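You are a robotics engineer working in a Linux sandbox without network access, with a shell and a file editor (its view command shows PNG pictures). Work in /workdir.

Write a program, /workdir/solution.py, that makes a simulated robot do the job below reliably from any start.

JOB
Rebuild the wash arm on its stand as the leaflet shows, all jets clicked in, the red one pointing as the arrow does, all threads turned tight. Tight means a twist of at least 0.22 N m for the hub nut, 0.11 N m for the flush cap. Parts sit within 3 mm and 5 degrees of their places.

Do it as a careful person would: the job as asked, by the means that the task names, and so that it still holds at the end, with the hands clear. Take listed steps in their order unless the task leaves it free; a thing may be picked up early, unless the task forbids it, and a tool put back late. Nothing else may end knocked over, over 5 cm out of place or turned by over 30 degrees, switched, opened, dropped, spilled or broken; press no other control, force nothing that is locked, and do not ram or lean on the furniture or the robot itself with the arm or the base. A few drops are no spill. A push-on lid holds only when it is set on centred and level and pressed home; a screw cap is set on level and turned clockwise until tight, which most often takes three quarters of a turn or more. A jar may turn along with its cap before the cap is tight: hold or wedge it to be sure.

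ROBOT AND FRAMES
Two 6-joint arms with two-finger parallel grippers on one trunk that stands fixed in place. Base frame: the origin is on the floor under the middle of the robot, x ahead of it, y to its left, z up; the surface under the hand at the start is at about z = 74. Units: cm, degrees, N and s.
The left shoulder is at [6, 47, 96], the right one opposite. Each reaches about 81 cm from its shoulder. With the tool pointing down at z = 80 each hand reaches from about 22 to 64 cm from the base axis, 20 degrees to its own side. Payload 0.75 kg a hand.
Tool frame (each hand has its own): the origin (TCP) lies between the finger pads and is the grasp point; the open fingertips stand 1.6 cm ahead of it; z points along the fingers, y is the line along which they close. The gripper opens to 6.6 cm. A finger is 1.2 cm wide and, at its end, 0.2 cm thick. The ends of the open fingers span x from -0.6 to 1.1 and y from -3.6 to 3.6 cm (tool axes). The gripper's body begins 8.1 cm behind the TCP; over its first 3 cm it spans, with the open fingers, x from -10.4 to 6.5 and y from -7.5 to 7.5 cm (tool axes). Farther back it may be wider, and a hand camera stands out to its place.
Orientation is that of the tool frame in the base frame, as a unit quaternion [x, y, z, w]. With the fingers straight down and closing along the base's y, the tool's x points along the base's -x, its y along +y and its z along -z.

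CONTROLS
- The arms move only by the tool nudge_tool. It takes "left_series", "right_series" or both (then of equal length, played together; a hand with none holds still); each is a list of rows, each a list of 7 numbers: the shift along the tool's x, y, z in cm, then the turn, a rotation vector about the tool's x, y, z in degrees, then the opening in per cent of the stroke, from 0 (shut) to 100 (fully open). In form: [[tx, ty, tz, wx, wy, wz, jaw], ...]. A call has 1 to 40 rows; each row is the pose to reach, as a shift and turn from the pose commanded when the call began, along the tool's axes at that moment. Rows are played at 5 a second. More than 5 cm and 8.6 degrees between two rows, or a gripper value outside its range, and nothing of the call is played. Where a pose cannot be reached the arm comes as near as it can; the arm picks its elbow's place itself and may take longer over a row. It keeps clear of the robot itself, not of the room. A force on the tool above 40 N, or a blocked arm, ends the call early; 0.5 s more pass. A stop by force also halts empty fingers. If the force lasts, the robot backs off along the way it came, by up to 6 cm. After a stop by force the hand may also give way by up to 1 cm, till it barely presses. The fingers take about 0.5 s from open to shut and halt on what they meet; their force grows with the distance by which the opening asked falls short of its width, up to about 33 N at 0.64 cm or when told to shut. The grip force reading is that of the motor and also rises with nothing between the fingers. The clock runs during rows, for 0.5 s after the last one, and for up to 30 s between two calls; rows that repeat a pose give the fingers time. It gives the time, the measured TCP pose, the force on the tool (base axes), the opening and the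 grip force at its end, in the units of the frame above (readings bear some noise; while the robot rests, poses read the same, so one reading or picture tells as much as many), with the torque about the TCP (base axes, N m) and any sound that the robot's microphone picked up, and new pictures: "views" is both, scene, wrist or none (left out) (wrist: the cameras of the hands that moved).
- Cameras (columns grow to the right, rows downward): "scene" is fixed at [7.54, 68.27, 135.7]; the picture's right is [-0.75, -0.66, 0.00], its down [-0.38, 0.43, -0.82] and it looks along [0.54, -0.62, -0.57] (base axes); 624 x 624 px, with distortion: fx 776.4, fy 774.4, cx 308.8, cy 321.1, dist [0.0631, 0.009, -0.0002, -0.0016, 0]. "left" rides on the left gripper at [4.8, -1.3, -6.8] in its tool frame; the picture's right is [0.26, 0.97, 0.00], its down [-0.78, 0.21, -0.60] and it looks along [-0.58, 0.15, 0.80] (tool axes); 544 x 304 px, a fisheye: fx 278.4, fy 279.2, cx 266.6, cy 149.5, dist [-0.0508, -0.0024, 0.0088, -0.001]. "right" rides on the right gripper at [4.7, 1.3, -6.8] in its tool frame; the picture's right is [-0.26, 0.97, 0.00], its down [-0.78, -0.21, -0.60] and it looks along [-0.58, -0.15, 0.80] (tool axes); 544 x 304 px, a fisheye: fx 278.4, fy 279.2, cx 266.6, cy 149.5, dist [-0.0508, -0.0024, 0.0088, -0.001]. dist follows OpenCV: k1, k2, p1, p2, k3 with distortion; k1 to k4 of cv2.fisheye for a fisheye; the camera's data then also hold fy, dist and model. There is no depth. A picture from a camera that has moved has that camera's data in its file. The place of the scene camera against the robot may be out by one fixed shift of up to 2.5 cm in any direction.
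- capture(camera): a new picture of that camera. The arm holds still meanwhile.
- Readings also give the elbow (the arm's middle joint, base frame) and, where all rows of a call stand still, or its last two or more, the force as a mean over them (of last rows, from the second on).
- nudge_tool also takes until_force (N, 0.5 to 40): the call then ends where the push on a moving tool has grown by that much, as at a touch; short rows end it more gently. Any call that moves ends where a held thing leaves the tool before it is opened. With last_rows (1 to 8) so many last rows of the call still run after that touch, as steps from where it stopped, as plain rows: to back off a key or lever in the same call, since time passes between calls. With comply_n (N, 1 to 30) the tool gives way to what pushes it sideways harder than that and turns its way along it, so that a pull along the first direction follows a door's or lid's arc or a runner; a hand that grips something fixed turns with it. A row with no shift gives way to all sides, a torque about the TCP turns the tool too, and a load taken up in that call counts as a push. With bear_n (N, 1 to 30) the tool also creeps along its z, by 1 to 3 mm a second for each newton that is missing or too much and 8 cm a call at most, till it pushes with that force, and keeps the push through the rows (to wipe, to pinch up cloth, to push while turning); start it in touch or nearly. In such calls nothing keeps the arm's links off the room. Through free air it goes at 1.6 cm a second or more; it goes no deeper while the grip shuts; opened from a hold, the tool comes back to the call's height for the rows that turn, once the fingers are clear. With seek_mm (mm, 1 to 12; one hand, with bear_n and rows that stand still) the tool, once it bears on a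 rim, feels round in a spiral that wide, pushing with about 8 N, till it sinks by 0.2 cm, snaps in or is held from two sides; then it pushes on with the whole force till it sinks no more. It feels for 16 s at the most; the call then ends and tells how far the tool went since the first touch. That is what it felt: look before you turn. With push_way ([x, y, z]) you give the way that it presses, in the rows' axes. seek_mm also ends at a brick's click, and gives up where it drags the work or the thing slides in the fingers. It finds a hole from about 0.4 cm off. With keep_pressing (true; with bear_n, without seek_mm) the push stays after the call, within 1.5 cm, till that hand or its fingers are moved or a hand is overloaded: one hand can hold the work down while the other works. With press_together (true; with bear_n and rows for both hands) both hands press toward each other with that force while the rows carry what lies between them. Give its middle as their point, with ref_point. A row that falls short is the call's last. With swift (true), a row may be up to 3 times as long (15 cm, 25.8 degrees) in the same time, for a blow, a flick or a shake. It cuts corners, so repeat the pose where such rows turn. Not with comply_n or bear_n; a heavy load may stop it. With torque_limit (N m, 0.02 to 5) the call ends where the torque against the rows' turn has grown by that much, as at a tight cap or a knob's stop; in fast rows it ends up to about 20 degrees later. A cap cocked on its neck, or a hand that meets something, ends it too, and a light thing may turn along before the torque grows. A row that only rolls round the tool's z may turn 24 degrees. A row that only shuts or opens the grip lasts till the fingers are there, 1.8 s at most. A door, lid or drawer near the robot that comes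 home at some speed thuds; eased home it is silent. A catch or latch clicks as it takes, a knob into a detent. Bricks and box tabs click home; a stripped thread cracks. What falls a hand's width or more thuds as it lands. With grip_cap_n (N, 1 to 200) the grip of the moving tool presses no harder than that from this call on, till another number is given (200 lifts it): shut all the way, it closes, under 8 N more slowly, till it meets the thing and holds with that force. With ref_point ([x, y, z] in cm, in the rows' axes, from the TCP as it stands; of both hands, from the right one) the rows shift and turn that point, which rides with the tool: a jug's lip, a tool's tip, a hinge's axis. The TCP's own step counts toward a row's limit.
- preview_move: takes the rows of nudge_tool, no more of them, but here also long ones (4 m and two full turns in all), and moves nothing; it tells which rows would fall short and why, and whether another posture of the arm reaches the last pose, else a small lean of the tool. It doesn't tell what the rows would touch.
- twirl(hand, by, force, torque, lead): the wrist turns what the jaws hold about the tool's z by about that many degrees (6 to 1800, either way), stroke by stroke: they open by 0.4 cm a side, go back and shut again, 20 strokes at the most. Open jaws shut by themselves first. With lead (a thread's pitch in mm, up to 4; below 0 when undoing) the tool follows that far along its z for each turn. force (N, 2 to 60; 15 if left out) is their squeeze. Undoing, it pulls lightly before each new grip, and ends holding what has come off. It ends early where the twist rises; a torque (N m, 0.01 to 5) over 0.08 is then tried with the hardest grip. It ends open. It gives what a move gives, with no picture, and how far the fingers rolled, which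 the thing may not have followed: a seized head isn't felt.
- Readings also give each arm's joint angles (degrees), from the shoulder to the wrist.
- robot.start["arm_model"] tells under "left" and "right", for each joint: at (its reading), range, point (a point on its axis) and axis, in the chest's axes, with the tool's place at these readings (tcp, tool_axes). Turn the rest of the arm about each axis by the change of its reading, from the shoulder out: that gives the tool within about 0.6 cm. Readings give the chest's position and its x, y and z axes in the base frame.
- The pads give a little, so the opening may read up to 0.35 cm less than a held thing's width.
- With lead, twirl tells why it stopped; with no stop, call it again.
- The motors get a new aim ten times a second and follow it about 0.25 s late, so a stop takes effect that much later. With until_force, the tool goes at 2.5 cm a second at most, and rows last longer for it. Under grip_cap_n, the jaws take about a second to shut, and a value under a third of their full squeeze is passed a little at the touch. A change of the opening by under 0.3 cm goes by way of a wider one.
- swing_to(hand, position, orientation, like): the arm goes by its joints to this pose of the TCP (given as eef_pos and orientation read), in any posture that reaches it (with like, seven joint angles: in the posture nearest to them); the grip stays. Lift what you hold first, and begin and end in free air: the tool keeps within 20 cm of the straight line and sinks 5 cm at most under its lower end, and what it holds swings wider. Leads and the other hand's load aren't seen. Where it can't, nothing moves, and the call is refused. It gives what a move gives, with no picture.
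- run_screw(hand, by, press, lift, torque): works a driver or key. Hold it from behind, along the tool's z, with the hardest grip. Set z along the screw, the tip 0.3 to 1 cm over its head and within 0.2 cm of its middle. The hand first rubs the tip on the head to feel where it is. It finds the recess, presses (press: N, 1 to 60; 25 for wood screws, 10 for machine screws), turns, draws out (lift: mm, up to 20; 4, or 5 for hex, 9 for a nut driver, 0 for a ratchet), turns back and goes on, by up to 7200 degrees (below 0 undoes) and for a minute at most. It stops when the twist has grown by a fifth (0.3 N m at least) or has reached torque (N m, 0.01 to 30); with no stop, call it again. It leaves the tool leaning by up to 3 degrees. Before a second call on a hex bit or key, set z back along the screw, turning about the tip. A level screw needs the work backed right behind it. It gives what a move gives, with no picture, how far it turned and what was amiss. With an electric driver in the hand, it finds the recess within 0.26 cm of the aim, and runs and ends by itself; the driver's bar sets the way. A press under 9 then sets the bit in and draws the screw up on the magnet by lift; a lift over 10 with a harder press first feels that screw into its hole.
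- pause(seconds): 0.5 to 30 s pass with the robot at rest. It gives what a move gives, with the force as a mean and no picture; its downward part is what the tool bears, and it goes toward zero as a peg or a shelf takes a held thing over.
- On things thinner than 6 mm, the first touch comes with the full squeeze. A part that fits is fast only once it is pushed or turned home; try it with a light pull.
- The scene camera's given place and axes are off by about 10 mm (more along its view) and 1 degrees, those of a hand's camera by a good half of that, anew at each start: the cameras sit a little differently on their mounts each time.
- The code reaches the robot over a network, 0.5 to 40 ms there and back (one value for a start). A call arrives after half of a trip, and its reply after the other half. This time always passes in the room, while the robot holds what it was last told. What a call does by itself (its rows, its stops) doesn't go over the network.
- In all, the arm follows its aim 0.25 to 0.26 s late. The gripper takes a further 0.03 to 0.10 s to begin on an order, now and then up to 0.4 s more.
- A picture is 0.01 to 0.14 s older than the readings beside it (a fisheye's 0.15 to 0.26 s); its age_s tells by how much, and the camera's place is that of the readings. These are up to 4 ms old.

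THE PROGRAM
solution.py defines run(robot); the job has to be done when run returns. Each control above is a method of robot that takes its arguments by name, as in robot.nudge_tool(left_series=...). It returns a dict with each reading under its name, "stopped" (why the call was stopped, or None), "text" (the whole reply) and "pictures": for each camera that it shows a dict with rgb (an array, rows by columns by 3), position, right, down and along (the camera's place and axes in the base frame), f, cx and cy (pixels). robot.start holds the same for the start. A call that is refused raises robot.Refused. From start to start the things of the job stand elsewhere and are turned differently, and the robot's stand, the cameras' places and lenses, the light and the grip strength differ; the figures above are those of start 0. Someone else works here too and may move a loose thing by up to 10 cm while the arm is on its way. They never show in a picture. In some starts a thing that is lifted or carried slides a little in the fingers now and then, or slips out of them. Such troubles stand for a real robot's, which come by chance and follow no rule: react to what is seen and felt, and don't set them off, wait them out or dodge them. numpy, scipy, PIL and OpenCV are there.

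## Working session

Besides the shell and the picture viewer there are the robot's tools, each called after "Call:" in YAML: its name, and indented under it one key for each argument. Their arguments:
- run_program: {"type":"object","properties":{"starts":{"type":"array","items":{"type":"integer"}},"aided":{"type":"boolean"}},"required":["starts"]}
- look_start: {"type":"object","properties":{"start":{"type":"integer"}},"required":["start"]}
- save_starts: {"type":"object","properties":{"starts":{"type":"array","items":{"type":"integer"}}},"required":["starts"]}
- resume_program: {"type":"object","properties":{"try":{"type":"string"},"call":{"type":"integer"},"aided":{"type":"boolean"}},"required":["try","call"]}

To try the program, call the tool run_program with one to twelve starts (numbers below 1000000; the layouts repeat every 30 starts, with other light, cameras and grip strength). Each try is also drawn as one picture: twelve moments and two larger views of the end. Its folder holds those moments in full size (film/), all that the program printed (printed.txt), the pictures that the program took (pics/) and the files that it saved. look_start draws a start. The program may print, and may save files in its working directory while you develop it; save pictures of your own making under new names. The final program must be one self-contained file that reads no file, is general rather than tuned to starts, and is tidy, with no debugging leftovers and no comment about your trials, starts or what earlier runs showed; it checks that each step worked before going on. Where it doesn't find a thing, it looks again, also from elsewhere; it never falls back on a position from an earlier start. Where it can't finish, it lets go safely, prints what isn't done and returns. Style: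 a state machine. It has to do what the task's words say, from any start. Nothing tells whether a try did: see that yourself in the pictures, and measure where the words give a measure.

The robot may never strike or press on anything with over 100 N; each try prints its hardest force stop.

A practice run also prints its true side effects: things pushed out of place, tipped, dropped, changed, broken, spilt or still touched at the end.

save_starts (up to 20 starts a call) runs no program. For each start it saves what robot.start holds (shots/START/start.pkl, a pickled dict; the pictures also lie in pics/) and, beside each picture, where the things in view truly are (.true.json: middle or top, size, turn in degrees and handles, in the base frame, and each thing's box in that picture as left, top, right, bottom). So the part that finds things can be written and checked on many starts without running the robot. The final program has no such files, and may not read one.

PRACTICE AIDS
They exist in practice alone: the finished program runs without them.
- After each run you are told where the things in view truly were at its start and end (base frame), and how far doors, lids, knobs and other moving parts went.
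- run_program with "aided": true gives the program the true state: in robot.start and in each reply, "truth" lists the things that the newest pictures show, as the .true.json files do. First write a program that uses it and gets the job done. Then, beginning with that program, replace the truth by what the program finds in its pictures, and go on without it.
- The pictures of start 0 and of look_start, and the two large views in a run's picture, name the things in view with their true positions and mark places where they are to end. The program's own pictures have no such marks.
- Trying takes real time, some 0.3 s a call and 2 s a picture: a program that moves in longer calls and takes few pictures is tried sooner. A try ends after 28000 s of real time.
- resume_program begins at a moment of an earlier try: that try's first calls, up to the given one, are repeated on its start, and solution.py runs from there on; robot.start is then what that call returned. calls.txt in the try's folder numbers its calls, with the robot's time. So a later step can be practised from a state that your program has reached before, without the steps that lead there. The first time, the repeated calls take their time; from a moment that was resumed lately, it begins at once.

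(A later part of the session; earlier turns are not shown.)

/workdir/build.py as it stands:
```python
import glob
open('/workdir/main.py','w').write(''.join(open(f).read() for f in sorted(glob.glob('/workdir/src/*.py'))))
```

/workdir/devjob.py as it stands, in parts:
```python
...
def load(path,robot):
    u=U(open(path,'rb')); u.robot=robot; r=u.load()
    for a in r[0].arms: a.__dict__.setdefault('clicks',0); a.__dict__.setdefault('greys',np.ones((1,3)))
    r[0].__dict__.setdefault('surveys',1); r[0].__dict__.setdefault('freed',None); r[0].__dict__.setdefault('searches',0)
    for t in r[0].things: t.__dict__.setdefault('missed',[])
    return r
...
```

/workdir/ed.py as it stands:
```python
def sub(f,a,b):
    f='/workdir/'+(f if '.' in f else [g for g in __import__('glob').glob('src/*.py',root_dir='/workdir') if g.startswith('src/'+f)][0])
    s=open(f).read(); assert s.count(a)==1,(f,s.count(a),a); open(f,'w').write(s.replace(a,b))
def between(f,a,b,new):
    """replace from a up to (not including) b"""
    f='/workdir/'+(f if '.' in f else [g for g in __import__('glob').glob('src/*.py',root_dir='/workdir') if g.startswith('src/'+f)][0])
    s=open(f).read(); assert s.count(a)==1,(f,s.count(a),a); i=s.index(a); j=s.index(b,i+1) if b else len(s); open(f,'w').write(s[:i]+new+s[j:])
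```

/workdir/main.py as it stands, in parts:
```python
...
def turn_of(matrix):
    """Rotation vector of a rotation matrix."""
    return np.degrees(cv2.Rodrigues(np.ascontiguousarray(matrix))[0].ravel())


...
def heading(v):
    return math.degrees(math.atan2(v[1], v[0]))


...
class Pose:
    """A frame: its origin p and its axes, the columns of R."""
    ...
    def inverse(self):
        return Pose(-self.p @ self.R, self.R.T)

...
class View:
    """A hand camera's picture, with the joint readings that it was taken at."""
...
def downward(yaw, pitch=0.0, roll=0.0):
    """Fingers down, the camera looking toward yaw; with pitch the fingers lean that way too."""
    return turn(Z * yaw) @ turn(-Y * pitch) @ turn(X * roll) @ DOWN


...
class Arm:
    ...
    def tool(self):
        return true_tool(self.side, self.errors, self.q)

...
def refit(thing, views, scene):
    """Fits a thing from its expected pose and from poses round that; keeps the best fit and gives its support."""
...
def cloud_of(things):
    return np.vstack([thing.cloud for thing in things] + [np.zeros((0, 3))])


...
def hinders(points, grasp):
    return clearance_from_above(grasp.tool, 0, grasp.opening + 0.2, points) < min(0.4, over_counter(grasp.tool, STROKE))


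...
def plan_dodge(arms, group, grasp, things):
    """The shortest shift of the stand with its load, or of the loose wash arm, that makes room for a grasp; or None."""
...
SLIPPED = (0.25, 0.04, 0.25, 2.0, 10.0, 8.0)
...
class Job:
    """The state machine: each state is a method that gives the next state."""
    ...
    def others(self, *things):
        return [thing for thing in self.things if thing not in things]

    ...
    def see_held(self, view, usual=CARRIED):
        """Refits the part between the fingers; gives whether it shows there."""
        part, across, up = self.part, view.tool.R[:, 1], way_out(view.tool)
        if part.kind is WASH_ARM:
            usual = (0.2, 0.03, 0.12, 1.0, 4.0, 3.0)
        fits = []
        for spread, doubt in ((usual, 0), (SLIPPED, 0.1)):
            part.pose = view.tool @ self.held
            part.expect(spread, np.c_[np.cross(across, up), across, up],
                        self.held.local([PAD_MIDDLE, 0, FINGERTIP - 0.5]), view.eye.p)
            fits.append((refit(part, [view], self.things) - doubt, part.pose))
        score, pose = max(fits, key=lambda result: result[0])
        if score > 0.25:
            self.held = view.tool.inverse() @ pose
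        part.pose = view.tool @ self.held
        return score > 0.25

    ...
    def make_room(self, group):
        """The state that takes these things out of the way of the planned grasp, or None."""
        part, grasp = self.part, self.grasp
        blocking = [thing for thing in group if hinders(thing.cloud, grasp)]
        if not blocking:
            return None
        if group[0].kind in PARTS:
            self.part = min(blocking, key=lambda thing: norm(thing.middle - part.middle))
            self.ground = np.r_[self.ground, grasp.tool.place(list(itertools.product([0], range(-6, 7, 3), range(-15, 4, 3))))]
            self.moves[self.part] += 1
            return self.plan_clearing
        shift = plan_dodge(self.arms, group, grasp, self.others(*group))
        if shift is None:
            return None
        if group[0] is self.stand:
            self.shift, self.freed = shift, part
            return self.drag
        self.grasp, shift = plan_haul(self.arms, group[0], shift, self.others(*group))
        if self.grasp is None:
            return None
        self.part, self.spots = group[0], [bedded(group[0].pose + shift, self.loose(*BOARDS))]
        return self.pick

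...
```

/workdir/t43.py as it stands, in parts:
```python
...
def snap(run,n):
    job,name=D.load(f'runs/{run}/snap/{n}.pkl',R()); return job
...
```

View /workdir/v/a.png

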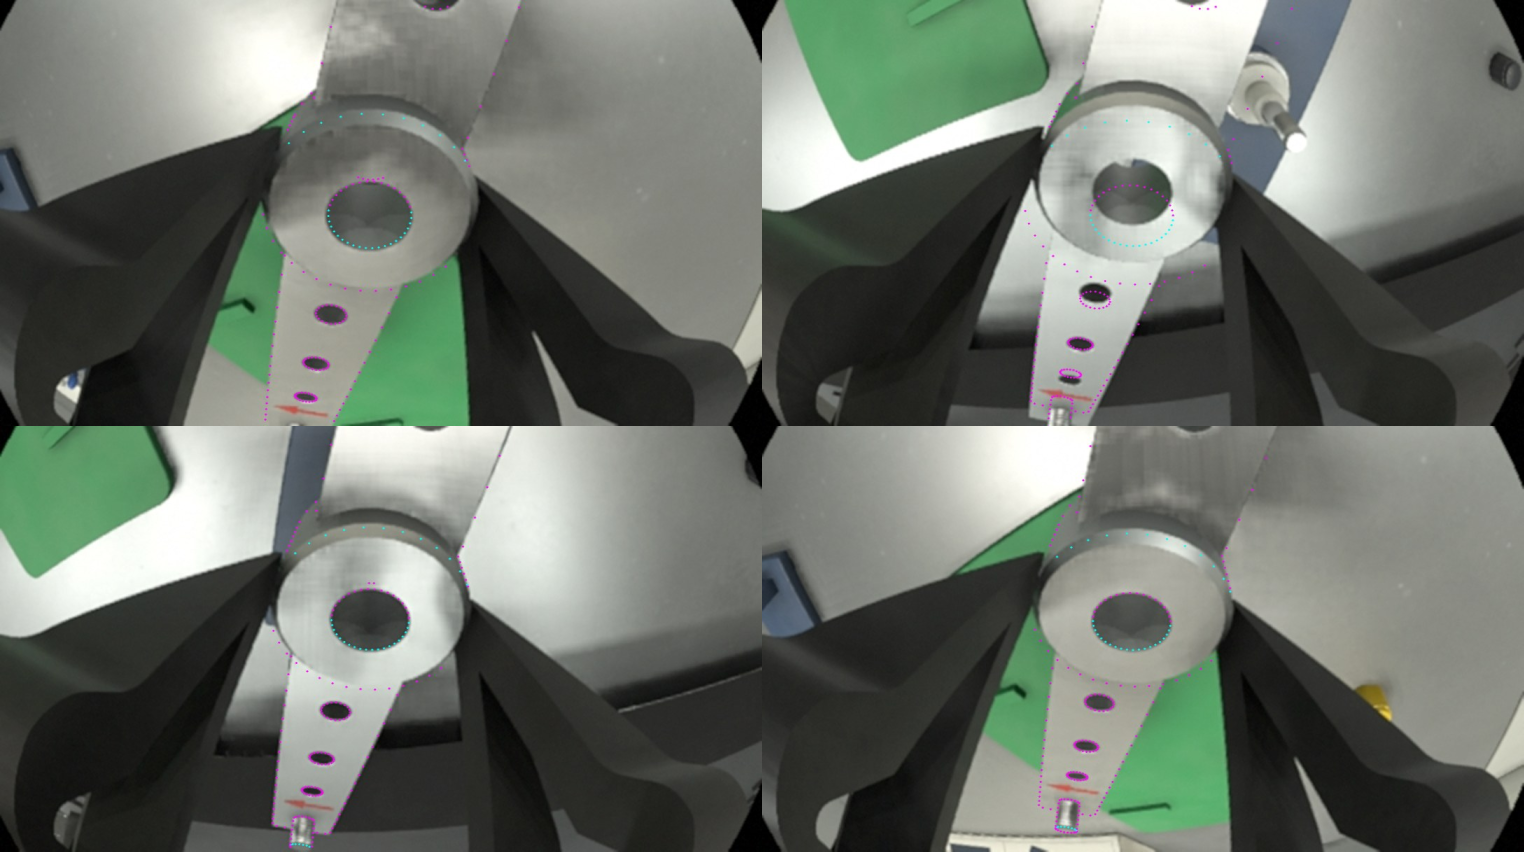

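```bash
cd /workdir; grep -n "^def refit" -A16 src/e_fit.py; grep -n "def expect" -A22 src/e_fit.py; python3 - <<'E'
from ed import *
sub('h','''        for spread, doubt in ((usual, 0), (SLIPPED, 0.1)):
            part.pose = view.tool @ self.held
''','''        for spread, slid, doubt in ((usual, 0, 0), (SLIPPED, 0, 0.1), (SLIPPED, 0.6, 0.12)):
            part.pose = view.tool @ self.held + -up * slid
''')
sub('h','''        shift = plan_dodge(self.arms, group, grasp, self.others(*group))
        if shift is None:
''','''        plumb = grasp._replace(tool=Pose(part.middle + Z, downward(heading(part.axis))))
        shift = plan_dodge(self.arms, group, grasp, self.others(*group))
        if shift is None and hinders(cloud_of(group), plumb):
            shift = plan_dodge(self.arms, group, plumb, self.others(*group))
        if shift is None:
''')
E
python3 build.py; cat > t55.py <<'E'
from t43 import *
import json
from PIL import Image
def view(run,name,arm,w):
    p=json.load(open(f'runs/{run}/pics/{name}.json')); p['rgb']=np.array(Image.open(f'runs/{run}/pics/{name}.png').convert('RGB')); arm.width=w; return View(arm,p)
J=snap('039_start219',252); rf=M.refit
def spy(*a): r=rf(*a); print('   %.2f'%r,(v.tool.inverse()@a[0].pose).p); return r
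M.refit=spy
for n in ('290_left','298_left','305_left'):
    v=view('039_start219',n,J.arm,4.38); Job.see_held(J,v); print(n,J.held.p,turn_of(J.held.R))
E
python3 t55.py
```

```text
161:def refit(thing, views, scene):
162-    """Fits a thing from its expected pose and from poses round that; keeps the best fit and gives its support."""
163-    fits, steps = [], [step for step in thing.steps if norm(step[:3]) + norm(step[3:]) * thing.kind.high[0] / 40 > 0.113]
164-    for step in [np.zeros(6)] + [way * step for step in steps for way in (1.5, -1.5)]:
165-        thing.pose = thing.expected
166-        thing.move(step)
167-        score = support(fit(thing, views, (6, 3.5, 2, 1.5), scene), views, scene)
168-        fits.append((score - 0.005 * thing.departure() @ thing.sureness @ thing.departure(), score, thing.pose))
169-    _, score, thing.pose = max(fits, key=lambda result: result[0])
170-    seeming = thing.steps[-1]
171-    thing.move(-seeming * (seeming @ thing.sureness @ thing.departure()))
172-    return score
173-
174-
175-def adjust(found, noise):
176-    """Solves for the arms' errors together with the poses of the things that the edges belong to."""
177-    views = list(dict.fromkeys(edges.view for edges in found))
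21:    def expect(self, spread, axes=np.eye(3), pivot=None, eye=None):
22-        """Takes the present pose as the expected one for the fits to come.
23-
24-        Blur makes a small part seem larger or smaller, so from a single eye it may seem nearer or farther than it is.
25-        """
26-        self.expected, self.pivot = self.pose, self.kind.middle if pivot is None else pivot
27-        seeming = 0.04 * (self.middle - eye) if eye is not None and self.kind in PARTS else 0 * Z
28-        self.steps = np.vstack([np.kron(np.eye(2), axes.T) * np.array(spread)[:, None], np.r_[seeming, 0 * Z]])
29-        self.sureness = np.linalg.inv(self.steps.T @ self.steps)
30-
31-    @property
32-    def middle(self):
33-        return self.pose.place(self.kind.middle)
34-
35-    @property
36-    def axis(self):
37-        return self.pose.R[:, 2]
38-
39-    @property
40-    def cloud(self):
41-        return self.pose.place(self.kind.cloud)
42-
43-    def departure(self):
   0.32 [0.47 0.03 2.61]
   0.42 [0.29 0.02 3.17]
   0.67 [ 0.27 -0.    3.39]
290_left [ 0.27 -0.    3.39] [  0.02 179.26   0.43]
   0.68 [ 0.46 -0.03  3.31]
   0.46 [ 0.36 -0.06  3.52]
   0.64 [ 0.44 -0.02  3.43]
298_left [ 0.46 -0.03  3.31] [  -0.94 -176.25   -1.12]
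   0.59 [ 0.64 -0.03  3.25]
   0.43 [ 0.56 -0.05  3.46]
   0.56 [ 0.61 -0.03  3.41]
305_left [ 0.64 -0.03  3.25] [  -1.35 -171.92   -1.02]
```

```bash
cd /workdir; python3 - <<'E'
from ed import *
sub('h','''            fits.append((refit(part, [view], self.things) - doubt, part.pose))
        score, pose = max(fits, key=lambda result: result[0])
''','''            fits.append((refit(part, [view], self.things) - doubt, part.pose))
            score, pose = max(fits, key=lambda result: result[0])
            if doubt and score > 0.5:
                break
''')
E
python3 build.py; sed -n 185,250p runs/039_start215/out.txt | cut -c1-150; echo; sed -n 48,103p runs/039_start219/out.txt | cut -c1-150
```

```text
    play {'torque_limit': 0.12} stopped in row 31 (left hand): the torque grew by the amount asked; the commanded pose is now the measured one q6 66 T
    step q6 68.6 Tz 0.06 w 3.16
    step q6 71.5 Tz 0.03 w 3.16
    step q6 74.8 Tz 0.07 w 3.16
    step q6 77.6 Tz 0.03 w 3.16
    step q6 80.5 Tz 0.04 w 3.16
    step q6 83.9 Tz 0.08 w 3.16
    step q6 86.2 Tz 0.03 w 3.16
    step q6 89.8 Tz 0.03 w 3.16
    step q6 92.5 Tz 0.08 w 3.16
    step q6 95.3 Tz 0.04 w 3.16
    step q6 98.4 Tz 0.03 w 3.16
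    step q6 101.3 Tz 0.00 w 3.16
    step q6 104.0 Tz 0.10 w 3.16
    step q6 106.8 Tz 0.09 w 3.16
    step q6 109.5 Tz 0.06 w 3.16
    step q6 112.7 Tz 0.08 w 3.16
    step q6 115.7 Tz 0.09 w 3.16
    step q6 118.2 Tz 0.07 w 3.16
    step q6 121.4 Tz 0.10 w 3.16
    step q6 124.1 Tz 0.10 w 3.16
    step q6 126.8 Tz 0.07 w 3.16
    step q6 129.8 Tz 0.10 w 3.16
    step q6 132.5 Tz 0.09 w 3.16
    step q6 135.3 Tz 0.09 w 3.16
    step q6 138.0 Tz 0.11 w 3.16
    step q6 140.5 Tz 0.03 w 3.16
    step q6 143.9 Tz 0.10 w 3.16
    step q6 146.5 Tz 0.07 w 3.16
    step q6 149.8 Tz 0.08 w 3.16
    step q6 152.6 Tz 0.10 w 3.16
    step q6 155.2 Tz 0.08 w 3.16
    step q6 158.0 Tz 0.08 w 3.16
    step q6 160.9 Tz 0.03 w 3.16
    grip 4.64 -> 4.62 [36.29  0.53 85.83] 
    grip 0.00 -> 0.00 [36.51  0.2  86.41] 
hub nut, screw: the fingers have shut to 0.0 cm on the hub nut
[374 t=612.1] recover hub nut 0.0 l 10:01:04
    grip 1.00 -> 1.00 [36.8  -0.06 87.19] 
[377 t=617.4] choose hub nut 0.0 l 10:01:10
[377 t=617.4] look_again hub nut 0.0 l 10:01:10
    inspect 2
    #383 on seat hub nut 0 0.76 [-0.06 -0.02  0.57] tilt 1.0 yaw 2.1
    stand [36.45  0.39 78.65] tilt 0 yaw -36 0.67
    hub nut [36.4   0.4  83.46] tilt 1 yaw -34 0.78
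[383 t=633.1] choose hub nut 0.0 l 10:01:24
[383 t=633.1] plan_fitting hub nut 0.0 l 10:01:24
    plan left hub nut [36.4   0.4  83.46] tilt 1 lean 0 cost 1.0 open 4.9 q [-57.  48.  55.  -1.  77. 107.] insert  cpu 1.3
[383 t=633.1] pick hub nut 0.0 l 10:01:26
    #386 part 0.65/0.92 d [-0.02  0.07  0.  ] tilt 0.6
    land n3 miss [-0.03  0.06 -0.25]
    #392 part 0.61/0.91 d [ 0.05 -0.02  0.  ] tilt 0.8
    sink miss [ 0.01  0.02 -0.08]
    grip 0.00 -> 3.32 [36.09  0.37 84.62] 
[394 t=656.0] screw hub nut 0.0 l 10:01:46
    play {'torque_limit': 0.12} None q6 150 Tz 0.03 w 3.32 [36.15  0.57 84.59]
    grip 4.64 -> 4.69 [36.18  0.54 84.57] 
    grip 0.00 -> 3.27 [36.39  0.83 84.65] 
    play {'torque_limit': 0.12} None q6 149 Tz 0.07 w 3.27 [36.07  0.58 84.44]
    grip 4.64 -> 4.67 [36.12  0.54 84.46] 
    grip 0.00 -> 3.16 [36.42  0.74 84.29] 
    play {'torque_limit': 0.12} None q6 149 Tz 0.09 w 3.16 [36.14  0.55 84.13]
    grip 4.64 -> 4.66 [36.16  0.61 84.1 ] 
    grip 0.00 -> 3.27 [36.42  0.87 84.39] 
    play {'torque_limit': 0.12} None q6 149 Tz 0.04 w 3.26 [36.06  0.58 84.2 ]
    grip 4.64 -> 4.64 [36.1   0.54 84.22] 

    sink miss [-0.14 -0.01 -0.15]
    grip 3.76 -> 3.79 [32.25 -7.3  76.77] 
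[132 t=243.8] choose bearing bush 0.0 l 09:41:25
[132 t=243.8] plan_fitting bearing bush 0.0 l 09:41:25
    plan right bearing bush [32.5  -7.5  75.45] tilt 0 lean 0 cost 2.0 open 3.3 q [ 56.  40.  87.  -0.  53. -44.] insert  cpu 3.8
[132 t=243.8] pick bearing bush 0.0 l 09:41:30
    #137 part 0.52/0.00 d [ 0.09 -0.04 -0.  ] tilt 0.6
    land n2 miss [-0.    0.01 -0.16]
    #142 part 0.55/0.00 d [-0.02 -0.03 -0.  ] tilt 1.3
    sink miss [-0.1  -0.01  0.03]
    grip 0.00 -> 1.46 [32.62 -7.23 76.84] 
    #146 held 0.40/0.49 [0.51 0.04 2.83] d [ 0.17  0.04 -0.  ] [0.1 0.8 0. ]
    #149 held 0.46/0.57 [0.51 0.03 2.8 ] d [-0.01 -0.   -0.03] [ 0.2 -0.3  0.2]
[149 t=279.7] insert bearing bush 0.0 r 09:42:02
    #152 held 0.42/0.56 [0.52 0.03 2.81] d [ 0.01 -0.01  0.01] [0.2 0.3 0.1]
    #152 stand 0.73 d [-0.03 -0.    0.02] z 74.04 dyaw 0.1 tilt 0.2
    land n4 miss [ 0.05 -0.06 -0.32]
    #159 held 0.38/0.55 [0.53 0.03 2.83] d [0.01 0.   0.01] [-0.2  0.4 -0. ]
    #159 stand 0.70 d [ 0.02  0.01 -0.  ] z 74.04 dyaw 0.0 tilt 0.1
    land n4 miss [-0.14  0.02  0.03]
    #165 held 0.53/0.55 [0.46 0.02 2.73] d [-0.07 -0.01 -0.1 ] [ 0.7 -2.1  0.4]
    #165 stand 0.71 d [ 0.01 -0.01  0.02] z 74.06 dyaw -0.0 tilt 0.1
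    land n4 miss [-0.14  0.04  0.14]
    #171 held 0.41/0.56 [0.51 0.02 2.85] d [0.05 0.01 0.12] [-0.5  1.7 -0. ]
    #171 stand 0.67 d [-0.03  0.02 -0.01] z 74.05 dyaw -0.0 tilt 0.2
    land n4 miss [-0.08  0.07 -0.15]
    #177 held 0.37/0.56 [0.52 0.02 2.85] d [0.01 0.   0.  ] [-0.1  0.3  0. ]
    #177 stand 0.69 d [ 0.02  0.01 -0.01] z 74.05 dyaw 0.0 tilt 0.1
    sink miss [-0.1  -0.09 -0.53]
    land n4 miss [-0.03  0.06 -0.03]
    #185 held 0.39/0.56 [0.58 0.03 2.86] d [0.06 0.01 0.01] [-0.3  2.   0.2]
    #185 stand 0.70 d [ 0.02 -0.02  0.01] z 74.05 dyaw 0.0 tilt 0.1
    land n4 miss [-0.07 -0.11 -0.08]
    #191 held 0.46/0.55 [0.57 0.02 2.83] d [-0.01 -0.01 -0.03] [ 0.4 -0.2  0. ]
    #191 stand 0.71 d [-0.02 -0.02 -0.02] z 74.03 dyaw 0.0 tilt 0.1
    land n4 miss [-0.16  0.03  0.12]
    #197 held 0.42/0.55 [0.58 0.02 2.84] d [0.01 0.   0.02] [-0.3  0.2 -0. ]
    #197 stand 0.70 d [0.02 0.02 0.01] z 74.05 dyaw 0.0 tilt 0.1
    land n4 miss [0.09 0.17 0.23]
    #203 held 0.39/0.56 [0.6  0.02 3.15] d [ 0.02 -0.01  0.3 ] [ 0.1  0.3 -0.1]
    #203 stand 0.70 d [ 0.01 -0.03 -0.01] z 74.04 dyaw 0.0 tilt 0.2
    sink miss [-0.    0.06 -0.36]
    land n3 miss [-0.    0.05  0.04]
    #210 held 0.38/0.54 [0.6  0.02 3.14] d [ 0.    0.01 -0.  ] [0.  0.1 0.2]
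    #210 stand 0.71 d [-0.02  0.04  0.01] z 74.05 dyaw -0.1 tilt 0.1
    land n4 miss [ 0.08  0.11 -0.06]
    #216 held 0.38/0.56 [0.6  0.03 3.14] d [-0.    0.01 -0.  ] [-0.1 -0.   0.1]
    #216 stand 0.70 d [-0.02  0.01 -0.02] z 74.03 dyaw 0.0 tilt 0.1
    land n4 miss [ 0.02 -0.1  -0.27]
    #222 held 0.39/0.54 [0.6  0.03 3.13] d [-0.  0. -0.] [-0.1 -0.1 -0. ]
    #222 stand 0.71 d [0.01 0.   0.01] z 74.04 dyaw -0.0 tilt 0.1
    land n4 miss [0.   0.19 0.01]
    #228 held 0.37/0.55 [0.61 0.02 3.14] d [ 0.01 -0.01  0.01] [0.2 0.2 0. ]
    #228 stand 0.70 d [-0.   -0.    0.02] z 74.06 dyaw -0.0 tilt 0.1
    sink miss [-0.08  0.06 -0.07]
[229 t=390.9] lower bearing bush 0.0 r 09:44:49
```

```bash
cd /workdir && ls && wc -l src/*.py main.py && cat build.py
```

```text
__pycache__
an1.py
an10.py
an11.py
an12.py
an2.py
an3.py
an4.py
an5.py
an6.py
an7.py
an8.py
an9.py
arm0.py
arm1.py
build.py
cal004.pkl
dev.py
dev0.py
devjob.py
dims.pkl
dims.py
e1.py
e2.py
e3.py
e4.py
e5.py
e6.py
e7.py
ed.py
exp1.py
exp2.py
fing.pkl
fs.py
kin.py
main.py
o.sh
off.py
old035.py
old036.py
old038.py
old039.py
pics
replay.py
runs
s.sh
sh.py
sh2.py
shots
solution.py
src
src_bak_0300
start0
survey_dev.py
t1.py
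t10.py
t11.py
t12.py
t13.py
t14.py
t15.py
t16.py
t17.py
t18.py
t2.py
t20.py
t21.py
t22.py
t23.py
t24.py
t25.py
t26.py
t27.py
t28.py
t29.py
t3.py
t30.py
t31.py
t32.py
t33.py
t34.py
t35.py
t36.py
t37.py
t38.py
t39.py
t4.out
t4.py
t40.py
t41.py
t42.py
t43.py
t44.py
t45.py
t46.py
t46a.out
t46b.out
t47.py
t48.py
t49.py
t5.py
t50.py
t51.py
t52.py
t53.py
t54.out
t54.py
t55.py
t6.py
t7.py
t8.py
t9.py
tools.py
v
vis.py
wrapper.py
   175 src/a_base.py
   148 src/b_camera.py
   217 src/c_arm.py
   195 src/d_shapes.py
   323 src/e_fit.py
   284 src/f_find.py
   378 src/g_plan.py
   724 src/h_job.py
  2444 main.py
  4888 total
import glob
open('/workdir/main.py','w').write(''.join(open(f).read() for f in sorted(glob.glob('/workdir/src/*.py'))))
```

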